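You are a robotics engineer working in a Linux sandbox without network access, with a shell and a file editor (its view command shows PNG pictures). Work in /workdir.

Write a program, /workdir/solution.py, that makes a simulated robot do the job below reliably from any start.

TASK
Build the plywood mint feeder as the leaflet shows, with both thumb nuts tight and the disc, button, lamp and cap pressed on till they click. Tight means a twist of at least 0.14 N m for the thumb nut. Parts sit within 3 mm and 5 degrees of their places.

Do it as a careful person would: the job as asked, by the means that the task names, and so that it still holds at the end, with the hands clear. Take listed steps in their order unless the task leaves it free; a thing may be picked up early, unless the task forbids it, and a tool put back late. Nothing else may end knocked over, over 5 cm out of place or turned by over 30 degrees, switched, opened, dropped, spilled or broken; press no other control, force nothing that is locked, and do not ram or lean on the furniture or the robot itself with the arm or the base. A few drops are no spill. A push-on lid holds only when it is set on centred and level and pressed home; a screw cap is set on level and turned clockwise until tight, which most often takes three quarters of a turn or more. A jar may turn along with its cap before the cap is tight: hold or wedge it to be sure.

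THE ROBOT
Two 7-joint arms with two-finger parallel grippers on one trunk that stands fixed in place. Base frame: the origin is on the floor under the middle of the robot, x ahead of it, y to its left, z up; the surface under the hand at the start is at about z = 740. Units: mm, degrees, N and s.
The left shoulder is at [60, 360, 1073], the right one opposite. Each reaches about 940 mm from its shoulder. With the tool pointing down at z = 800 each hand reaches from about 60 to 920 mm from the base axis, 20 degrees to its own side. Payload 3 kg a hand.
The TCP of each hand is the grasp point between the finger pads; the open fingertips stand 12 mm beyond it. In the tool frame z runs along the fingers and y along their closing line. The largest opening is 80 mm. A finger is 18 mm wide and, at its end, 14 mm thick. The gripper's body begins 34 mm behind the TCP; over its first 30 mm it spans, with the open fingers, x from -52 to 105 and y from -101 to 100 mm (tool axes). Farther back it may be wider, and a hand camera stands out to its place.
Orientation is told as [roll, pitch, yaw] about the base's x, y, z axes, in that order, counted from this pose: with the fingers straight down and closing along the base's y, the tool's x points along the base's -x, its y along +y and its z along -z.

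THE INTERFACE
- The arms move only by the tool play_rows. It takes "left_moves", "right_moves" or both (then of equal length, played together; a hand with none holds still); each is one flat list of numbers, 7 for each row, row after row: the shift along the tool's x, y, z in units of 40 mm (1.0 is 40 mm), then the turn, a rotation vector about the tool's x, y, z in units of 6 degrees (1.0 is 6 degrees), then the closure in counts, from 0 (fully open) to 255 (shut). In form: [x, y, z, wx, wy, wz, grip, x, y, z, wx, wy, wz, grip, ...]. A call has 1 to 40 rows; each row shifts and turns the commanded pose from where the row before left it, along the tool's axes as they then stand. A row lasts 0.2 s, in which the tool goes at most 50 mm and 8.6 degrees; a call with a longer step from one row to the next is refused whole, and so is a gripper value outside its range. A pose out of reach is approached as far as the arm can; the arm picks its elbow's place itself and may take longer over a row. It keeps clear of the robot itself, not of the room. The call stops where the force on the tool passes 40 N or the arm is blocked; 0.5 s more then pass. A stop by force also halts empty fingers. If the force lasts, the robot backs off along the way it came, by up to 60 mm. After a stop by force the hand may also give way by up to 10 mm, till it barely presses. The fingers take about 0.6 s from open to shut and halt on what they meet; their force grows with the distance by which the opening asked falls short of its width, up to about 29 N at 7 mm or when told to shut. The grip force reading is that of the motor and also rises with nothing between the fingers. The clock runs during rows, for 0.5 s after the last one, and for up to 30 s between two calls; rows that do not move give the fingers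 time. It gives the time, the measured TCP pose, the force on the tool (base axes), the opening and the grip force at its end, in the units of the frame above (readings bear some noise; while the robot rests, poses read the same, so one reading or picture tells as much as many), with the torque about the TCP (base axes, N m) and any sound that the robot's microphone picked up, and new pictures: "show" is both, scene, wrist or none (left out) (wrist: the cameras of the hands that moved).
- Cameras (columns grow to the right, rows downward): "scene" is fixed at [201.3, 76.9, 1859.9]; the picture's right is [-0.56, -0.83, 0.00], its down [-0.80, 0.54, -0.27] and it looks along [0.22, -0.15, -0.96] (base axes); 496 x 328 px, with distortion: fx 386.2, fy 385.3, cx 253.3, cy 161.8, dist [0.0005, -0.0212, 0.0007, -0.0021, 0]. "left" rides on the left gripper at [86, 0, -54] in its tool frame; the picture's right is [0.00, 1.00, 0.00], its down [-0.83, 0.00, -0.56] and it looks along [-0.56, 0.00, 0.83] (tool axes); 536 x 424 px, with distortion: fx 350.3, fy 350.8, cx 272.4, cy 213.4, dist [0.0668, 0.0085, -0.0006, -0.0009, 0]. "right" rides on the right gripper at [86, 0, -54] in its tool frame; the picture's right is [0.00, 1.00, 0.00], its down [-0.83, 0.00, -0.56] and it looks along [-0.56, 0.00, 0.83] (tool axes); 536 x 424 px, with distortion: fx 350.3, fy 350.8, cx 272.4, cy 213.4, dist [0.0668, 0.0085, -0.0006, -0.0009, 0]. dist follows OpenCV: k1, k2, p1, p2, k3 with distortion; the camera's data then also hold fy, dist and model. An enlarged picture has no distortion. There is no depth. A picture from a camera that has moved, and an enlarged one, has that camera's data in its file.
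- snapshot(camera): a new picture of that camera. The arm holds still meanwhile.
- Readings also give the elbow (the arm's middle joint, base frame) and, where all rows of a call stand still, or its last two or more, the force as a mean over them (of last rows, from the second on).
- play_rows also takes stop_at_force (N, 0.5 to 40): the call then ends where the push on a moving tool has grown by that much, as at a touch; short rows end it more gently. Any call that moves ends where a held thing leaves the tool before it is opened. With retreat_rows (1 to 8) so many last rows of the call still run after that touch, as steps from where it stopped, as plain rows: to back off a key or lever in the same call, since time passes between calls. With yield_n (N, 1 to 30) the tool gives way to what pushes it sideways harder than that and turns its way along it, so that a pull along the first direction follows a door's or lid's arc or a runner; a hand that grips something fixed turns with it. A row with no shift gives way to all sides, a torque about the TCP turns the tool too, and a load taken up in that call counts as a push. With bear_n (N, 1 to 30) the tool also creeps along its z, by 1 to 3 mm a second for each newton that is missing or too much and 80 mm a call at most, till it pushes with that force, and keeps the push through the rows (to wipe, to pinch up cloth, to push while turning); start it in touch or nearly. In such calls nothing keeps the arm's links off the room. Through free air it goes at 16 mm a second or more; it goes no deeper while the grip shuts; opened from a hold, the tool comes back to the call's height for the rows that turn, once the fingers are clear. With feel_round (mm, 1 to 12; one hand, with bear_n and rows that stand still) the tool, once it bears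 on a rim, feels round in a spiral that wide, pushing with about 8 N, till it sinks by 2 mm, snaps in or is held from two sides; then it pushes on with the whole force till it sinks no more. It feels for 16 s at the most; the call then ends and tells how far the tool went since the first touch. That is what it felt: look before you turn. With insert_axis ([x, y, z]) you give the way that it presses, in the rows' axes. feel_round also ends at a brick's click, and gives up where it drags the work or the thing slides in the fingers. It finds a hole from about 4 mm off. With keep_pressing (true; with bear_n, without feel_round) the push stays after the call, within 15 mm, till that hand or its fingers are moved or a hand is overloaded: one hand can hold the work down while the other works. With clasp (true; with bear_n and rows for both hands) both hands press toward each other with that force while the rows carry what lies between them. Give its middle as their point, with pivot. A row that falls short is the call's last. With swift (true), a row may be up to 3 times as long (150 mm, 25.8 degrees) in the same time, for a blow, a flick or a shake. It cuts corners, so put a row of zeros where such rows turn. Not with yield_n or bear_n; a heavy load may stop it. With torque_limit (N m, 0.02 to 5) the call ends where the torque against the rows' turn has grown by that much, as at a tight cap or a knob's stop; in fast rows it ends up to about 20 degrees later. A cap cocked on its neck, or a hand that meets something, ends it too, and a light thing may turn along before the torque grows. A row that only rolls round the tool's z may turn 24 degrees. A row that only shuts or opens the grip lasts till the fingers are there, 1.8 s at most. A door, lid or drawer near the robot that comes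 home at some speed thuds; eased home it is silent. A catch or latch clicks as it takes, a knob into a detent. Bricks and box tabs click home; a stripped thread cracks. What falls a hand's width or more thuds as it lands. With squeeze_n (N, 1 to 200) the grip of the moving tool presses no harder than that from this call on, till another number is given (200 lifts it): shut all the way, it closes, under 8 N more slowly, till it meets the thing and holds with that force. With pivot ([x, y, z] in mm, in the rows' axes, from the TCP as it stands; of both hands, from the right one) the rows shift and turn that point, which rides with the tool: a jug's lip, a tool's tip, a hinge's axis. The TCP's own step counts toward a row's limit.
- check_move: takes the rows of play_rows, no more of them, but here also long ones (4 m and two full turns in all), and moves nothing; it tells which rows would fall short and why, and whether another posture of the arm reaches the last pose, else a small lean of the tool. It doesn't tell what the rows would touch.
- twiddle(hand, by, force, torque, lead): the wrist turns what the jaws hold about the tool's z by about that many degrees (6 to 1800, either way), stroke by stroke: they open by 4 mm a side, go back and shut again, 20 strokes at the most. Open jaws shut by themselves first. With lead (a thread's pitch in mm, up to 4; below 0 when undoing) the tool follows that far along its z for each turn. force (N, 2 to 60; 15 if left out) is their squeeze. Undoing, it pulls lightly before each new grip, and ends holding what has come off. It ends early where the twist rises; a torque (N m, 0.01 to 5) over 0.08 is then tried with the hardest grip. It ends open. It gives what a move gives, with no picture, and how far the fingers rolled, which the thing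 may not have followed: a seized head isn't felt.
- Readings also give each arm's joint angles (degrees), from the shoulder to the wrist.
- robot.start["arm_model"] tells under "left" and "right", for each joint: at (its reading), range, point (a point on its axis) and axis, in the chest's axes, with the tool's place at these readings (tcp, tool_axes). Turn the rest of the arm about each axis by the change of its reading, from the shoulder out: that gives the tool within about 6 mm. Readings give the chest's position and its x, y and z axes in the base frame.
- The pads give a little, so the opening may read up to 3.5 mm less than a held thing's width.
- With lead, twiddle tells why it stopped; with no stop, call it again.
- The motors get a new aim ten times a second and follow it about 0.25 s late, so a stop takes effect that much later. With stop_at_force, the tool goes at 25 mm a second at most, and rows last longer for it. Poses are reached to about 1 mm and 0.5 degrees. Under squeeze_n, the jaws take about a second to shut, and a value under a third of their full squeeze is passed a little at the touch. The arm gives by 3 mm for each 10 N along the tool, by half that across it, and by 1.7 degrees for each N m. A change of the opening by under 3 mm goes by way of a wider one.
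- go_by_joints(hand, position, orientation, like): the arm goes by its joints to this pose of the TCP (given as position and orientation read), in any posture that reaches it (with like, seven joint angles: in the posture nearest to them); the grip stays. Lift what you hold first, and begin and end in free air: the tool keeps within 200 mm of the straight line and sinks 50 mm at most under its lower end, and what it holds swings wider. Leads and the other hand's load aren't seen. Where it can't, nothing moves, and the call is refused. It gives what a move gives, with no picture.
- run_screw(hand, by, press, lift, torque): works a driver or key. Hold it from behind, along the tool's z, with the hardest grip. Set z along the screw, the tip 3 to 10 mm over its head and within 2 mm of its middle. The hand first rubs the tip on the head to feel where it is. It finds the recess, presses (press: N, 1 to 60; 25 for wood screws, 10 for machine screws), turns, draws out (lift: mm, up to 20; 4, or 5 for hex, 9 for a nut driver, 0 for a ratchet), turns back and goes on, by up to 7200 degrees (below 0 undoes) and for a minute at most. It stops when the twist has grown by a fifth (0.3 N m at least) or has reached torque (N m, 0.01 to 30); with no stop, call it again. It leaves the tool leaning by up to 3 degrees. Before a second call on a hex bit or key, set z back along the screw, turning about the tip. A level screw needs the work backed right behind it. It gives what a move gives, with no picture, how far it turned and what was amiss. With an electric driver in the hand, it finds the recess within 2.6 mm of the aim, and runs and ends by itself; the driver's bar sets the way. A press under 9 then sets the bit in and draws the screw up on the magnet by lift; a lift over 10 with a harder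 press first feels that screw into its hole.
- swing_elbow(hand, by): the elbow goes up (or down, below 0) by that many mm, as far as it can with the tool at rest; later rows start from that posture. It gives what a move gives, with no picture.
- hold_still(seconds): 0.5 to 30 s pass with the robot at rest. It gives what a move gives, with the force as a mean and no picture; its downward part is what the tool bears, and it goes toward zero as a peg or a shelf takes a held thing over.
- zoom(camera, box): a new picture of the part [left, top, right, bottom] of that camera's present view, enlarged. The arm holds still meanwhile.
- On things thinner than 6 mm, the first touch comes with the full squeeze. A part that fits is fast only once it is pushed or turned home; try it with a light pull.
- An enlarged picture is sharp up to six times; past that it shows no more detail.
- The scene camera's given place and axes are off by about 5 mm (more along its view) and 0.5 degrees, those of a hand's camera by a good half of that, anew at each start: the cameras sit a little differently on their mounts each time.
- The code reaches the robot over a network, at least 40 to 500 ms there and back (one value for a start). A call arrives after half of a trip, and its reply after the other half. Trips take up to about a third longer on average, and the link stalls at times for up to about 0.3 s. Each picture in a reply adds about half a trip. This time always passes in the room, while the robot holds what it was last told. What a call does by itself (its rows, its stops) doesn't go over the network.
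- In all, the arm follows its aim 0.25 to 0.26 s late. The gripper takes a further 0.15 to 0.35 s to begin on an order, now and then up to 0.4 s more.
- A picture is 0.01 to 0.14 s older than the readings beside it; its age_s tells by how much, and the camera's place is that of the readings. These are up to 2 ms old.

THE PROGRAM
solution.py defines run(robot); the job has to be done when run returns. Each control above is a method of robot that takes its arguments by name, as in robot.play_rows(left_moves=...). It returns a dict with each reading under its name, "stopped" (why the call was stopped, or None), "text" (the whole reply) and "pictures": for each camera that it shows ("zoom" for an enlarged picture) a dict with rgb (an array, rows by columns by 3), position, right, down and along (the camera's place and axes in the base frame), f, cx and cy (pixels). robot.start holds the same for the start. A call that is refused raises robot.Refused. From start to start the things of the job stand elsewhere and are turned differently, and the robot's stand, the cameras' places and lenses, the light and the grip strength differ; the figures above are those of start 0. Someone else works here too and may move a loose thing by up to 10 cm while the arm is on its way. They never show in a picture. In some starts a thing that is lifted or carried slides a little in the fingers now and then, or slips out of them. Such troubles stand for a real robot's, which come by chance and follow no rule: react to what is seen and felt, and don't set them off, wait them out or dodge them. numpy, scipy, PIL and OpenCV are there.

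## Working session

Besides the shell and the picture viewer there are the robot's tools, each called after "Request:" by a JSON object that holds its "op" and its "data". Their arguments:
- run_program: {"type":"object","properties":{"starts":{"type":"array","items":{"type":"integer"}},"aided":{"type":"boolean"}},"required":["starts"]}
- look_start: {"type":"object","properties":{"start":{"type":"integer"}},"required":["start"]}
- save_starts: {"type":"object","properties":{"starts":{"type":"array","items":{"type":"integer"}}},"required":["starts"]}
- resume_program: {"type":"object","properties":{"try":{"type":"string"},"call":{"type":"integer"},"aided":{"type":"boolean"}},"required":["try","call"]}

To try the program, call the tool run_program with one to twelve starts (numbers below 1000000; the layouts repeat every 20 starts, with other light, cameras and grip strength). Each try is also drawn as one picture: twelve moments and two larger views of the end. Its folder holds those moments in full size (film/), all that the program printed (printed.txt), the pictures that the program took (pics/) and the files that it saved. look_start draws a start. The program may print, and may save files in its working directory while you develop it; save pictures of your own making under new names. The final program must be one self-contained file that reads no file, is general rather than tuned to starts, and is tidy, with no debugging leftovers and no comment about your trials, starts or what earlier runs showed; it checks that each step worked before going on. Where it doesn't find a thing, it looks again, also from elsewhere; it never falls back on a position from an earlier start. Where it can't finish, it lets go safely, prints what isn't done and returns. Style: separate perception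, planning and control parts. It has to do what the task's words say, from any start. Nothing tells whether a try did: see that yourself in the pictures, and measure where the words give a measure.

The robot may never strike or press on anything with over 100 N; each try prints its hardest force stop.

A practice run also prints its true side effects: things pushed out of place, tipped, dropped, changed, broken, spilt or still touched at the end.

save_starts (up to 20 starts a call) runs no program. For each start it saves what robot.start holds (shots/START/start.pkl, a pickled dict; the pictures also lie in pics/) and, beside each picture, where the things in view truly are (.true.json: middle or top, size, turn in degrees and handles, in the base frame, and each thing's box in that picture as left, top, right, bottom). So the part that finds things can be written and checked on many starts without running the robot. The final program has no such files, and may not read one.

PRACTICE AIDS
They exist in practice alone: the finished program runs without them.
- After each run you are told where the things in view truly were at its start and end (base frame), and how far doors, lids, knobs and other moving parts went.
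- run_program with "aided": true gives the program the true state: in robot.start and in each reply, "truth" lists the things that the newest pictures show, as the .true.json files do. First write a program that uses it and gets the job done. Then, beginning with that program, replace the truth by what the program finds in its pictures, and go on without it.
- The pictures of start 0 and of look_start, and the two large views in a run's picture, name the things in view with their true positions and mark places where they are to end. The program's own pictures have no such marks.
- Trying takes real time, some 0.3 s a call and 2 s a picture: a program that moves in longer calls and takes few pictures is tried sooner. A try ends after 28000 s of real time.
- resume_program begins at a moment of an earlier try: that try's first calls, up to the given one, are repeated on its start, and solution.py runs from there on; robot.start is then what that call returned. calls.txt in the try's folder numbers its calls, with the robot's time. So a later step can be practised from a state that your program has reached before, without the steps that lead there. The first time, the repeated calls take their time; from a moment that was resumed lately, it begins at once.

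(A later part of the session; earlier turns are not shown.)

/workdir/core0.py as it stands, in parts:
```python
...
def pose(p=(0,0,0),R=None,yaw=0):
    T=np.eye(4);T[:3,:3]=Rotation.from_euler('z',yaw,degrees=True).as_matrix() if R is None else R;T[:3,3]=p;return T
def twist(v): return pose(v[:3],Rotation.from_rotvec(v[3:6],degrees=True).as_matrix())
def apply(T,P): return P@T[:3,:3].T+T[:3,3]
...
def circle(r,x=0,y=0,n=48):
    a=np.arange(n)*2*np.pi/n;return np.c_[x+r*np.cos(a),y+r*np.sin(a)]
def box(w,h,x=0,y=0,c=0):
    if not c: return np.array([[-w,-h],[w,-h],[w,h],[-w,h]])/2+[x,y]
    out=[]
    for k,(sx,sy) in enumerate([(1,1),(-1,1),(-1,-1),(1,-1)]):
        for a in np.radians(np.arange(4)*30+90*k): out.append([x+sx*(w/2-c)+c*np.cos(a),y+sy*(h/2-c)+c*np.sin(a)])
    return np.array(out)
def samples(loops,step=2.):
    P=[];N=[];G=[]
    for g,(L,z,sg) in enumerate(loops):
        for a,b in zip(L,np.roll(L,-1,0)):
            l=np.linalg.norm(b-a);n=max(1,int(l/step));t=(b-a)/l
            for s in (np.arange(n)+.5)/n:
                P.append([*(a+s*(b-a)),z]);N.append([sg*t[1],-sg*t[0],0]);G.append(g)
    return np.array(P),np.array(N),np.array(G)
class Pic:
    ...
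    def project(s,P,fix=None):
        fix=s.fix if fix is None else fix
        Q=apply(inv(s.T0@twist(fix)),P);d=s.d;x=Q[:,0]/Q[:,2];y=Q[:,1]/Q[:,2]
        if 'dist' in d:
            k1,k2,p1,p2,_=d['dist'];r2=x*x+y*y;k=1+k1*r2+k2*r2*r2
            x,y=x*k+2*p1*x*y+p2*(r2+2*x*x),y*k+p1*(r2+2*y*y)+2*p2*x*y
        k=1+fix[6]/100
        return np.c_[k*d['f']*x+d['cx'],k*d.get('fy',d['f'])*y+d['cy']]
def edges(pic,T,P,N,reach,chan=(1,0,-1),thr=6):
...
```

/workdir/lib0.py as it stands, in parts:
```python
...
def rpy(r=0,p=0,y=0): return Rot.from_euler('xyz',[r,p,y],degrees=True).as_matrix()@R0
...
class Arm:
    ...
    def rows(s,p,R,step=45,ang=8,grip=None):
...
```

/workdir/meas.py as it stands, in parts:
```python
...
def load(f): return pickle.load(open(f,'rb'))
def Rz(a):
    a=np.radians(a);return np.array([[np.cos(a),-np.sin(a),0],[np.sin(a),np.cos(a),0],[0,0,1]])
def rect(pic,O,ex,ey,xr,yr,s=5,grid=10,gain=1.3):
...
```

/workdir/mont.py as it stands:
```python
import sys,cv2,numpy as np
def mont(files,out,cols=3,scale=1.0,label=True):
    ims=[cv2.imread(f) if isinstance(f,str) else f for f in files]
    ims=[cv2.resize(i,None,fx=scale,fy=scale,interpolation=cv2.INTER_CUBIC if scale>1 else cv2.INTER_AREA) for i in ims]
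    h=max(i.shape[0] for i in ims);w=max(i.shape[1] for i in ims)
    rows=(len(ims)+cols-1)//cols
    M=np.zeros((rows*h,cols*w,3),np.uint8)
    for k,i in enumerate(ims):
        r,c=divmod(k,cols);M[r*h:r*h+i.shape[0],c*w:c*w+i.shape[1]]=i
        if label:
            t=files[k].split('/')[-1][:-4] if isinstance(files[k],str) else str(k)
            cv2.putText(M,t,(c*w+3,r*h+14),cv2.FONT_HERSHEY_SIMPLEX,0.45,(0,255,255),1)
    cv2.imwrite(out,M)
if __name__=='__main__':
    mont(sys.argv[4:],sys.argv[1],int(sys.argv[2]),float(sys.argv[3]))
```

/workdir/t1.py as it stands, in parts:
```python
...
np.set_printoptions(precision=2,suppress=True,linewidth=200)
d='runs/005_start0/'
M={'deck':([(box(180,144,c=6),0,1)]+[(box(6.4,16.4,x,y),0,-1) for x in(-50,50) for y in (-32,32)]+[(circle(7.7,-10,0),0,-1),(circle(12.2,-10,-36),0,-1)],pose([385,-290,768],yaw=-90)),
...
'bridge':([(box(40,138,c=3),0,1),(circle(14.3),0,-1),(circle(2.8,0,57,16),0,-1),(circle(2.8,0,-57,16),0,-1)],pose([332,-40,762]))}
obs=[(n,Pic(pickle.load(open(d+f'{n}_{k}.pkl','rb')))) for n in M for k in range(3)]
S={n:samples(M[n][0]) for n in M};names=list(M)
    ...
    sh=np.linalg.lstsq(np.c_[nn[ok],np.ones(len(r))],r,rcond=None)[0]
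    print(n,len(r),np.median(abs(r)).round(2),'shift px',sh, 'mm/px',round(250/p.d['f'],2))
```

```bash
cd /workdir; d=runs/006_start0; head -64 $d/printed.txt | cut -c1-140; python3 mont.py v/a.png 4 0.9 $d/hand?.png $d/hand?z.png; ls $d/pics | tail -40 | tr '\n' ' '
```

```text
right go [ 480. -100.  900.] [ 0.  0. 20.] -> [ 480.7 -101.8  900.7] [0.0, 0.2, 20.0] F [-0.3, -0.6, 0.3] w 79.6 None t 2.6
hold [ 480.7 -101.8  900.6] [0.0, 0.2, 19.9]  3.7 839.7
zero [ 480.4 -100.6  900.5] [0.0, 0.2, 19.9]  5.3 841.0
zero [ 480.4 -100.6  900.5] [0.0, 0.2, 20.0]  6.2 842.2
zero [ 480.4 -100.5  900.5] [0.0, 0.2, 20.0]  7.0 842.9
right go [ 480. -100.  900.] [ 0.  0. 20.] -> [ 479.7 -100.1  899.2] [0.0, 0.2, 19.9] F [-0.3, 0.0, 0.6] w 79.6 None t 7.9
right go [ 480. -100.  900.] [ 0.  0. 20.] -> [479.6 -99.9 900.7] [-0.1, -0.6, 19.9] F [0.1, 0.1, -0.4] w 79.6 None t 8.7
right go [ 480. -100.  900.] [ 0.  0. 20.] -> [479.7 -99.8 899.6] [0.0, 0.2, 20.0] F [0.9, -0.2, 0.8] w 79.6 None t 9.6
right go [ 480. -100.  900.] [ 0.  0. 20.] -> [479.8 -99.7 899.8] [0.0, 0.1, 19.9] F [0.0, 0.0, -0.3] w 79.6 None t 10.4
pic [479.8 -99.7 899.8] [0.0, 0.1, 19.9] (array([ 0.98, -0.36, -0.65]), array([-26.77, -26.77,  87.01])) 11.2 847.7
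dx 0.2 [479.8 -99.7 899.8] [0.0, 0.1, 19.9]  12.2 848.3
dx 0.2 [479.8 -99.7 899.8] [0.0, 0.1, 19.9]  13.0 849.0
dx 0.2 [479.8 -99.7 899.8] [0.0, 0.1, 19.9]  13.9 849.6
dx -0.2 [479.8 -99.7 899.8] [0.0, 0.1, 19.9]  14.7 850.3
dx -0.2 [ 480.6 -100.2  899.8] [0.0, 0.1, 19.9]  15.6 850.9
dx -0.2 [ 480.6 -100.2  899.8] [0.0, 0.1, 19.9]  16.4 851.6
dx 0.5 [ 480.6 -100.2  899.8] [0.0, 0.1, 19.9]  17.3 852.8
dx 0.5 [479.8 -99.9 899.7] [0.0, 0.1, 19.9]  18.1 853.5
dx -0.5 [ 479.9 -100.   899.7] [0.0, 0.1, 19.9]  19.0 854.1
dx -0.5 [ 480.7 -100.5  899.8] [0.0, 0.1, 20.0]  19.8 854.7
dx 1 [ 480.7 -100.4  899.7] [0.0, 0.1, 19.9]  20.7 855.4
dx -1 [ 480.7 -100.4  899.8] [0.0, 0.1, 19.9]  21.5 856.1
dx 2 [ 478.4 -100.8  899.7] [0.0, 0.1, 19.9]  22.4 856.8
dx -2 [ 480.3 -100.2  899.5] [0.0, 0.2, 19.9]  23.2 858.0
dyaw 0.2 [ 480.3 -100.2  899.5] [0.0, 0.1, 19.9]  24.0 858.6
dyaw 0.2 [ 480.3 -100.2  899.5] [0.0, 0.1, 19.9]  24.9 859.3
dyaw -0.2 [ 480.3 -100.2  899.5] [0.0, 0.1, 19.9]  25.8 860.0
dyaw -0.2 [ 480.3 -100.2  899.5] [0.0, 0.1, 19.9]  26.6 860.8
dyaw 1 [ 480.3 -100.2  899.5] [0.0, 0.1, 19.4]  27.4 861.5
dyaw -1 [ 480.1 -100.3  900.7] [0.0, 0.1, 20.0]  28.3 862.6
pic [ 480.1 -100.3  900.7] [0.0, 0.1, 19.9] (array([ 0.78, -0.26, -0.35]), array([-26.76, -26.78,  87.  ])) 29.1 864.5
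right go [600. -40. 880.] [  0.   0. -60.] -> [600.2 -38.6 878.9] [0.0, 0.3, -59.7] F [-0.3, 0.2, -0.5] w 79.6 None t 31.8
hold [600.2 -39.  879.2] [0.1, 0.3, -59.5]  33.0 867.2
zero [600.2 -39.  879.1] [0.1, 0.3, -59.5]  33.9 868.3
zero [600.2 -39.  879.1] [0.1, 0.3, -59.5]  34.8 869.0
zero [600.2 -39.  879.1] [0.1, 0.3, -59.5]  35.6 869.5
right go [600. -40. 880.] [  0.   0. -60.] -> [599.9 -39.7 880.6] [0.0, -0.3, -60.1] F [-0.1, 0.7, -0.7] w 79.6 None t 36.4
right go [600. -40. 880.] [  0.   0. -60.] -> [599.9 -40.  879.4] [0.1, -0.2, -60.1] F [0.1, -0.3, 0.3] w 79.6 None t 37.3
right go [600. -40. 880.] [  0.   0. -60.] -> [600.  -40.2 880.4] [-0.1, 0.2, -60.1] F [0.7, 0.1, 0.0] w 79.6 None t 38.1
right go [600. -40. 880.] [  0.   0. -60.] -> [600.  -40.3 880.4] [-0.1, 0.2, -60.1] F [-0.3, 0.2, 0.3] w 79.6 None t 39.0
pic [600.  -40.3 880.4] [-0.1, 0.2, -60.1] (array([ 0.99,  0.16, -0.6 ]), array([-26.79, -26.89,  87.08])) 39.8 874.6
dx 0.2 [600.  -40.3 880.4] [-0.1, 0.2, -60.1]  40.8 875.3
dx 0.2 [600.  -40.3 880.4] [-0.1, 0.2, -60.1]  41.6 876.0
dx 0.2 [600.  -40.3 880.4] [-0.1, 0.2, -60.1]  42.5 876.7
dx -0.2 [600.  -40.3 880.4] [-0.1, 0.2, -60.1]  43.3 877.4
dx -0.2 [600.  -40.3 880.4] [-0.1, 0.2, -60.1]  44.1 878.4
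dx -0.2 [600.  -40.3 880.4] [-0.1, 0.2, -60.1]  45.0 879.1
dx 0.5 [600.  -40.3 880.4] [-0.1, 0.2, -60.1]  45.8 879.7
dx 0.5 [599.7 -38.6 880.3] [-0.1, 0.2, -60.1]  46.6 880.5
dx -0.5 [600.  -39.6 880.3] [-0.1, 0.2, -60.1]  47.5 881.2
dx -0.5 [599.9 -39.6 880.2] [-0.1, 0.2, -60.1]  48.3 881.8
dx 1 [599.2 -39.  880.3] [-0.1, 0.2, -60.1]  49.2 882.4
dx -1 [600.1 -39.9 880.2] [-0.1, 0.2, -60.1]  50.0 883.6
dx 2 [599.5 -38.4 880.2] [-0.2, 0.2, -60.2]  50.9 884.2
dx -2 [600.  -40.  880.4] [-0.2, 0.2, -60.1]  51.9 884.9
dyaw 0.2 [600.  -40.  880.5] [-0.1, 0.2, -60.1]  52.7 885.5
dyaw 0.2 [600.  -40.  880.5] [-0.1, 0.2, -60.1]  53.5 886.1
dyaw -0.2 [600.  -40.  880.5] [-0.1, 0.2, -60.1]  54.4 886.9
dyaw -0.2 [600.  -40.  880.5] [-0.1, 0.2, -60.1]  55.2 888.0
dyaw 1 [600.1 -40.1 880.5] [-0.1, 0.2, -60.7]  56.1 888.6
dyaw -1 [600.  -40.  880.6] [-0.1, 0.2, -60.1]  56.9 889.3
pic [600.  -40.  880.5] [-0.1, 0.2, -60.1] (array([ 0.99,  0.06, -0.5 ]), array([-26.8 , -26.89,  87.08])) 57.8 890.9
left go [400. 350. 900.] [  0.   0. -90.] -> [399.2 349.9 899.2] [0.0, 0.1, -90.2] F [0.5, -0.1, -0.4] w 79.9 None t 60.9
hold [399.7 349.7 899.4] [-0.1, 0.2, -89.9]  62.0 894.3
000_scene.json 000_scene.png 011_right.json 011_right.png 036_right.json 036_right.png 048_right.json 048_right.png 072_right.json 072_right.png 084_left.json 084_left.png 108_left.json 108_left.png 113_zoom.json 113_zoom.png 114_zoom.json 114_zoom.png 117_zoom.json 117_zoom.png 118_zoom.json 118_zoom.png 119_right.json 119_right.png 120_right.json 120_right.png 121_right.json 121_right.png 123_right.json 123_right.png 124_right.json 124_right.png 125_zoom.json 125_zoom.png 126_zoom.json 126_zoom.png 129_zoom.json 129_zoom.png 130_zoom.json 130_zoom.png 
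```

View /workdir/v/a.png

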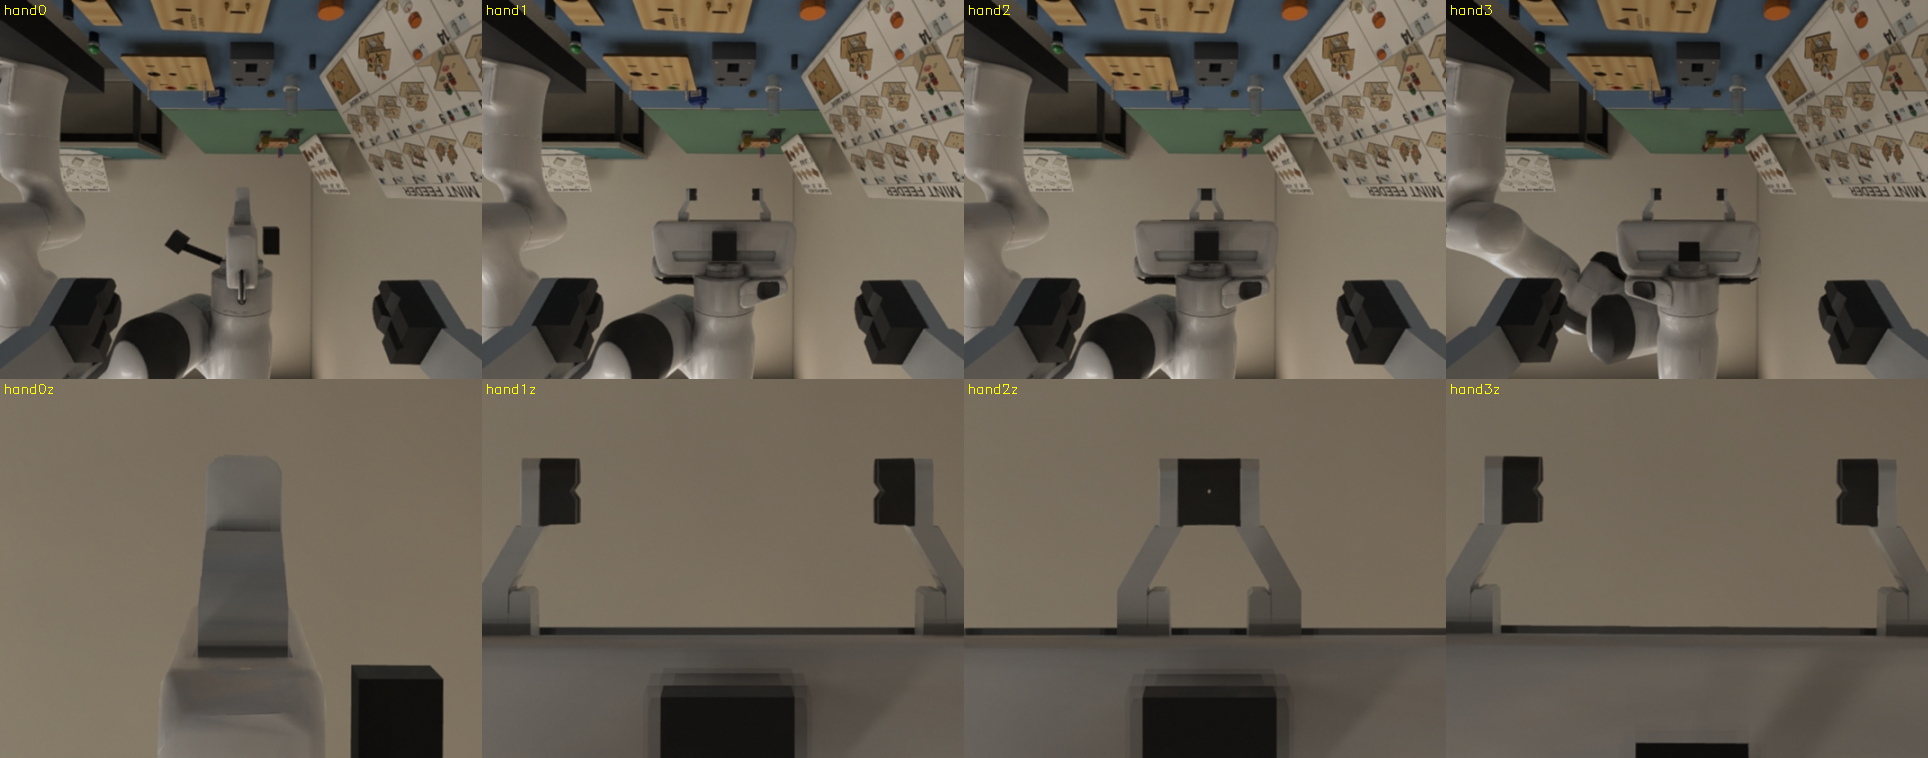

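```bash
cd /workdir; cat > t2.py <<'E'
from core0 import *
from scipy.optimize import least_squares
np.set_printoptions(precision=2,suppress=True,linewidth=200)
d='runs/005_start0/'
pl=np.array([[-46.5,-21],[46.5,-21],[46.5,-15],[62,-15],[62,15],[46.5,15],[46.5,21],[-46.5,21],[-46.5,15],[-62,15],[-62,-15],[-46.5,-15]])
M={'plate':([(pl,0,1),(box(41,21),0,-1)],pose([458.5,306.5,762],yaw=-89.6)),
'disc':([(circle(51),0,1),(circle(11.75,36,0),0,-1)],pose([623,158,746],yaw=-117))}
obs=[(n,Pic(pickle.load(open(d+f'{n}_{k}.pkl','rb')))) for n in M for k in range(3)]
S={n:samples(M[n][0]) for n in M};names=list(M)
x=np.zeros(7+12);x[2]=2
for reach in (20,14,10,6,3,2,2):
    E=[]
    for n,p in obs:
        p.fix=x[:7];k=names.index(n);T=M[n][1]@twist(x[7+6*k:13+6*k]);ok,u,nn=edges(p,T,*S[n][:2],reach);E.append((ok,u,nn))
    def res(x,split=False):
        o=[]
        for (n,p),(ok,u,nn) in zip(obs,E):
            k=names.index(n);T=M[n][1]@twist(x[7+6*k:13+6*k]);o.append(((p.project(apply(T,S[n][0][ok]),x[:7])-u[ok])*nn[ok]).sum(1))
        return o if split else np.concatenate(o+[[x[6]*1e3],x[[10,11,16,17]]*100])
    x=least_squares(res,x,loss='cauchy',f_scale=reach/4).x
print('cam',x[:7])
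for k,n in enumerate(names): print(n,(M[n][1]@twist(x[7+6*k:13+6*k]))[:3,3],x[10+6*k:13+6*k])
for (n,p),r,(ok,u,nn) in zip(obs,res(x,True),E):
    sh=np.linalg.lstsq(np.c_[nn[ok],np.ones(len(r))],r,rcond=None)[0]
    print(n,len(r),np.median(abs(r)).round(2),'shift px',sh, 'mm/px',round(250/p.d['f'],2),[np.median(r[S[n][2][ok]==g]).round(2) for g in(0,1)])
E
python3 t2.py
```

```text
cam [-1.37  3.35  4.19  0.17  0.05 -0.31  0.  ]
plate [459.89 305.18 761.91] [-0.   -0.   -0.42]
disc [624.28 157.48 746.05] [ 0.82 -0.    1.37]
plate 222 0.16 shift px [-0.04  0.03 -0.21] mm/px 0.3 [np.float64(-0.08), np.float64(-0.61)]
plate 222 0.19 shift px [-0.01 -0.01 -0.15] mm/px 0.3 [np.float64(0.03), np.float64(-0.52)]
plate 222 0.28 shift px [-0.03 -0.01 -0.28] mm/px 0.3 [np.float64(-0.19), np.float64(-0.54)]
disc 107 0.38 shift px [-0.09 -0.18 -0.4 ] mm/px 0.25 [np.float64(-0.43), np.float64(-0.14)]
disc 152 0.49 shift px [ 0.62  0.29 -0.22] mm/px 0.25 [np.float64(0.07), np.float64(-0.04)]
disc 116 0.32 shift px [-0.52  0.45 -0.54] mm/px 0.25 [np.float64(-0.21), np.float64(0.05)]
```

```bash
cd /workdir; cat >> meas.py <<'E'
from core0 import twist,pose as mkpose
from scipy.spatial.transform import Rotation
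FIX={'right':([0.34,1.13,9.39,-0.15,0.05,-0.24],[1.4,-.5,-.4]),'left':([-1.37,3.35,4.19,0.17,0.05,-0.31],[-.1,.2,-.1])}
def cal(f):
    p=load(f);fx,o=FIX[p.get('side','left')]
    T=mkpose(p['position']-o,Rotation.from_matrix(np.c_[p['right'],p['down'],p['along']]).as_matrix())@twist(np.array(fx))
    p['position']=T[:3,3];p['right'],p['down'],p['along']=T[:3,:3].T
    return p
X,Y,Z=np.eye(3)
def hcat(ims):
    h=max(i.shape[0] for i in ims);return np.hstack([np.pad(i,((0,h-i.shape[0]),(0,6),(0,0))) for i in ims])
def vcat(ims):
    h=max(i.shape[1] for i in ims);return np.vstack([np.pad(i,((0,6),(0,h-i.shape[1]),(0,0))) for i in ims])
E
python3 - <<'E'
from meas import *
d='runs/005_start0/'
a=rect(cal(d+'wall_3.pkl'),[370,178,743],X,Z,(-72,72),(-2,100),7,5,1.8)
b=rect(cal(d+'brace_2.pkl'),[335,305,743],Y,Z,(-70,70),(0,36),6,5,1.8)
R=Rz(-101)
c=rect(cal(d+'board_0.pkl'),[489,151,751.6],R[:,0],R[:,1],(-42,42),(-28,28),10,5,2)
h=load('runs/006_start0/hand0.pkl');hp=h['otherp'];hR=h['otherR']
e=rect(cal('runs/006_start0/hand0.pkl'),hp,hR[:,0],-hR[:,2],(-70,130),(-20,200),3,10,1.4)
h=load('runs/006_start0/hand1.pkl');hp=h['otherp'];hR=h['otherR']
f=rect(cal('runs/006_start0/hand1.pkl'),hp,hR[:,1],-hR[:,2],(-130,130),(-20,200),3,10,1.4)
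g=rect(cal('runs/006_start0/hand1z.pkl'),hp,hR[:,1],-hR[:,2],(30,72),(-16,50),10,5,1.4)
cv2.imwrite('v/a.png',vcat([hcat([a,vcat([b,c])]),hcat([e,f,g])]))
E
```

```text
(no output)
```

View /workdir/v/a.png

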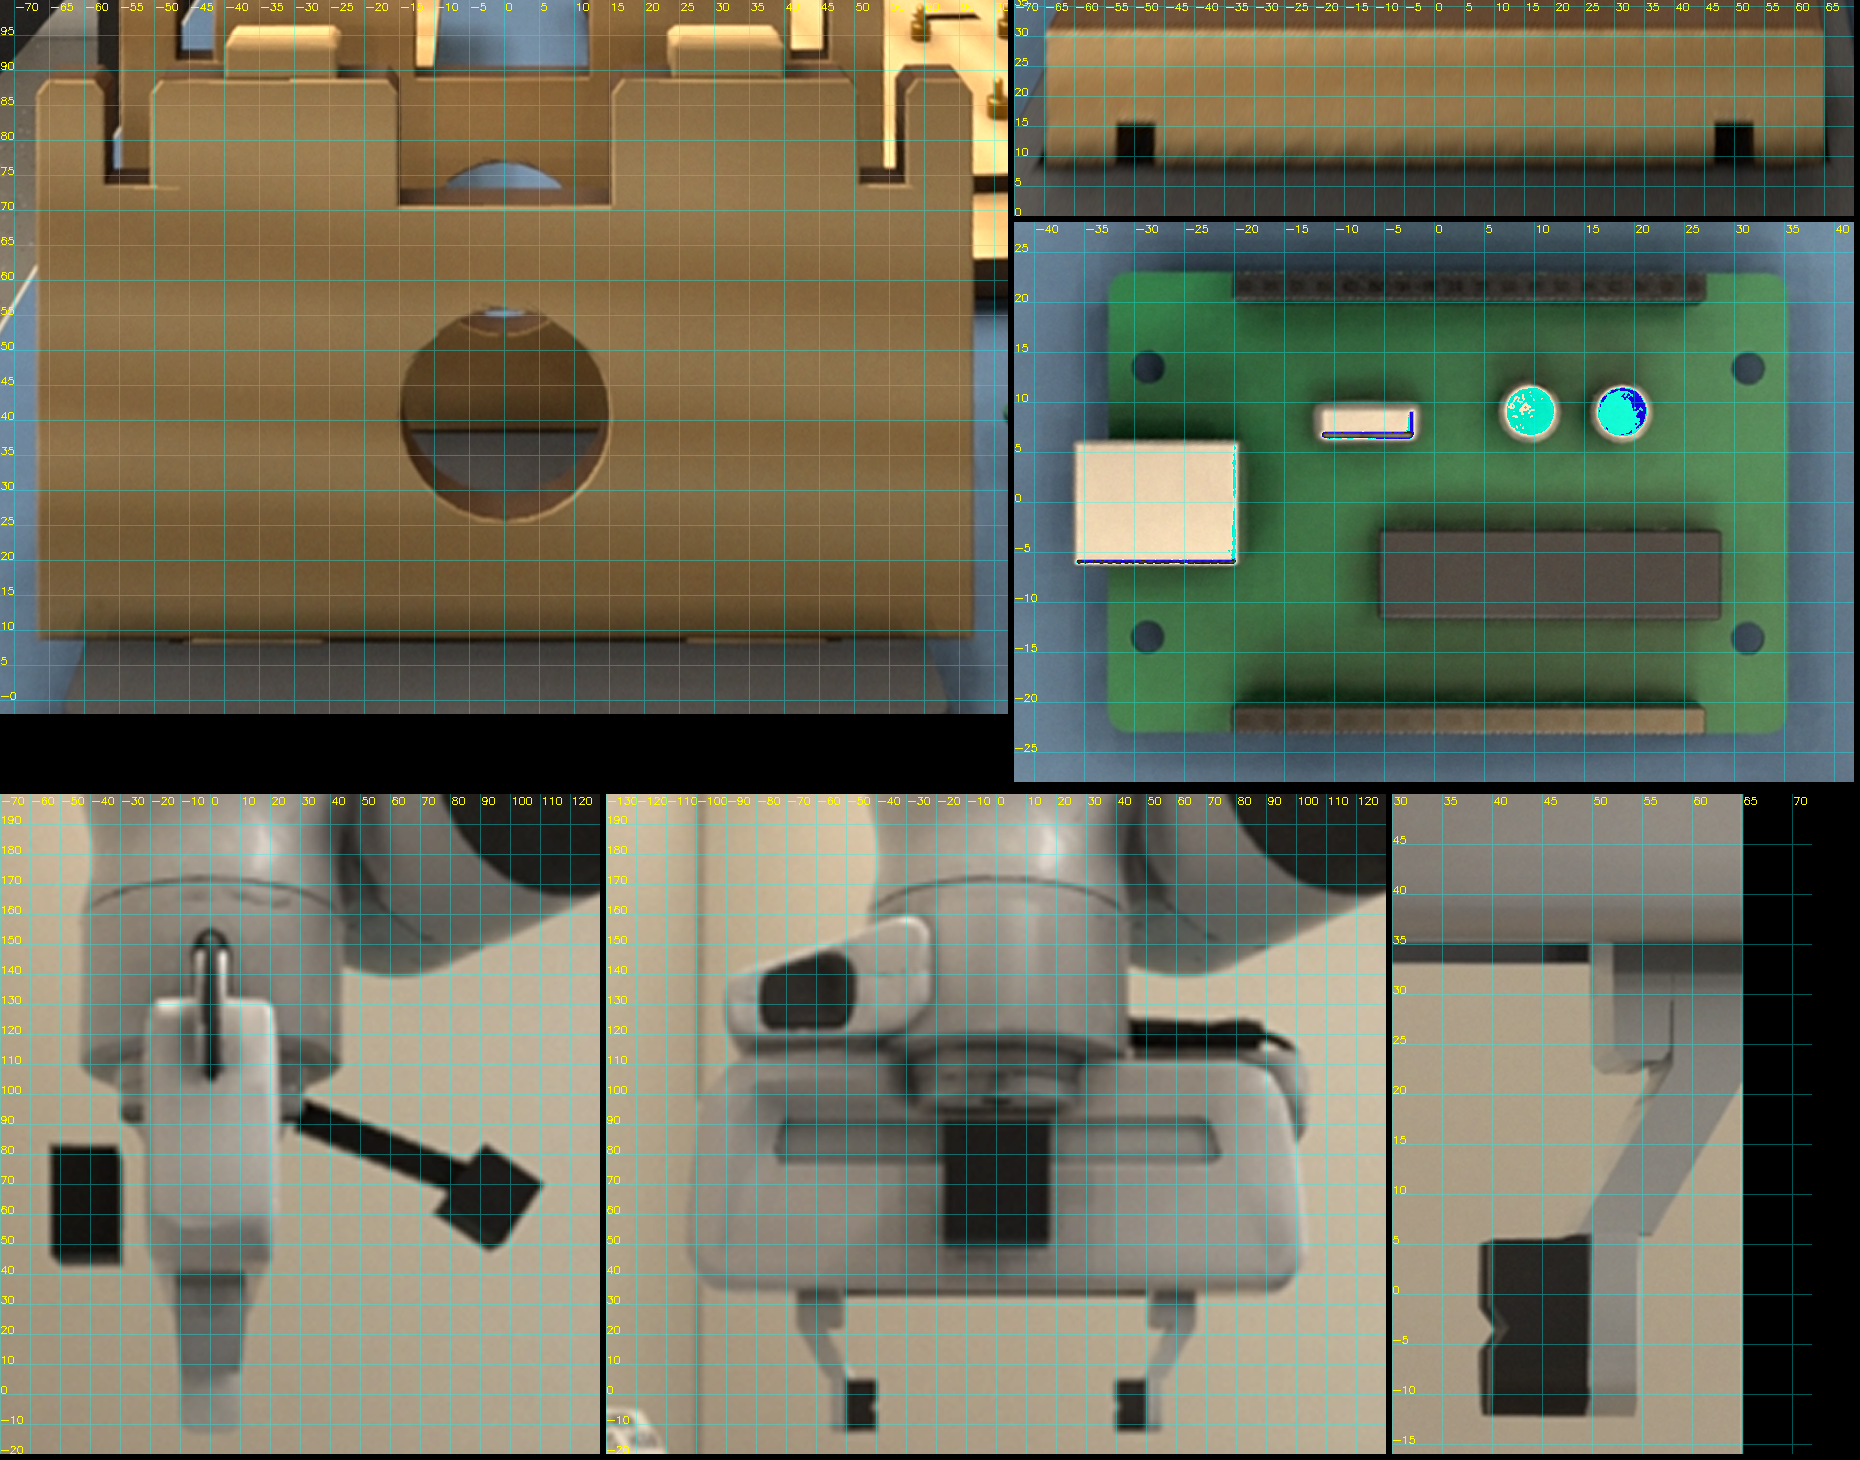

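```bash
cd /workdir; cat > solution.py <<'E'
import sys,os; sys.path.insert(0,'/workdir')
from lib0 import *
def run(robot):
    t0=time.time()
    st={'r':robot.start}
    L=Arm(robot,'left',st);Rr=Arm(robot,'right',st)
    def both(a,b):
        ra,rb=L.rows(*a),Rr.rows(*b);n=max(len(ra),len(rb))+1
        ra+=[[0]*7]*(n-len(ra));rb+=[[0]*7]*(n-len(rb))
        st['r']=r=robot.play_rows(left_moves=[float(x) for w in ra for x in w],right_moves=[float(x) for w in rb for x in w],show='wrist')
        return r
    def cam(x,y,pitch):
        R=rpy(0,pitch,0);return np.array([x,y,1150])-R@[86,0,-54],R
    out=[]
    for (x,pitch,yl,yr) in[(600,20,130,-400),(600,20,400,-130),(370,34,400,-130),(370,34,130,-400)]:
        r=both(cam(x,yl,pitch),cam(x,yr,pitch));out.append(r)
    pickle.dump(out,open('survey.pkl','wb'))
    print(t0%10000,time.time()%10000)
E
```

```text
(no output)
```

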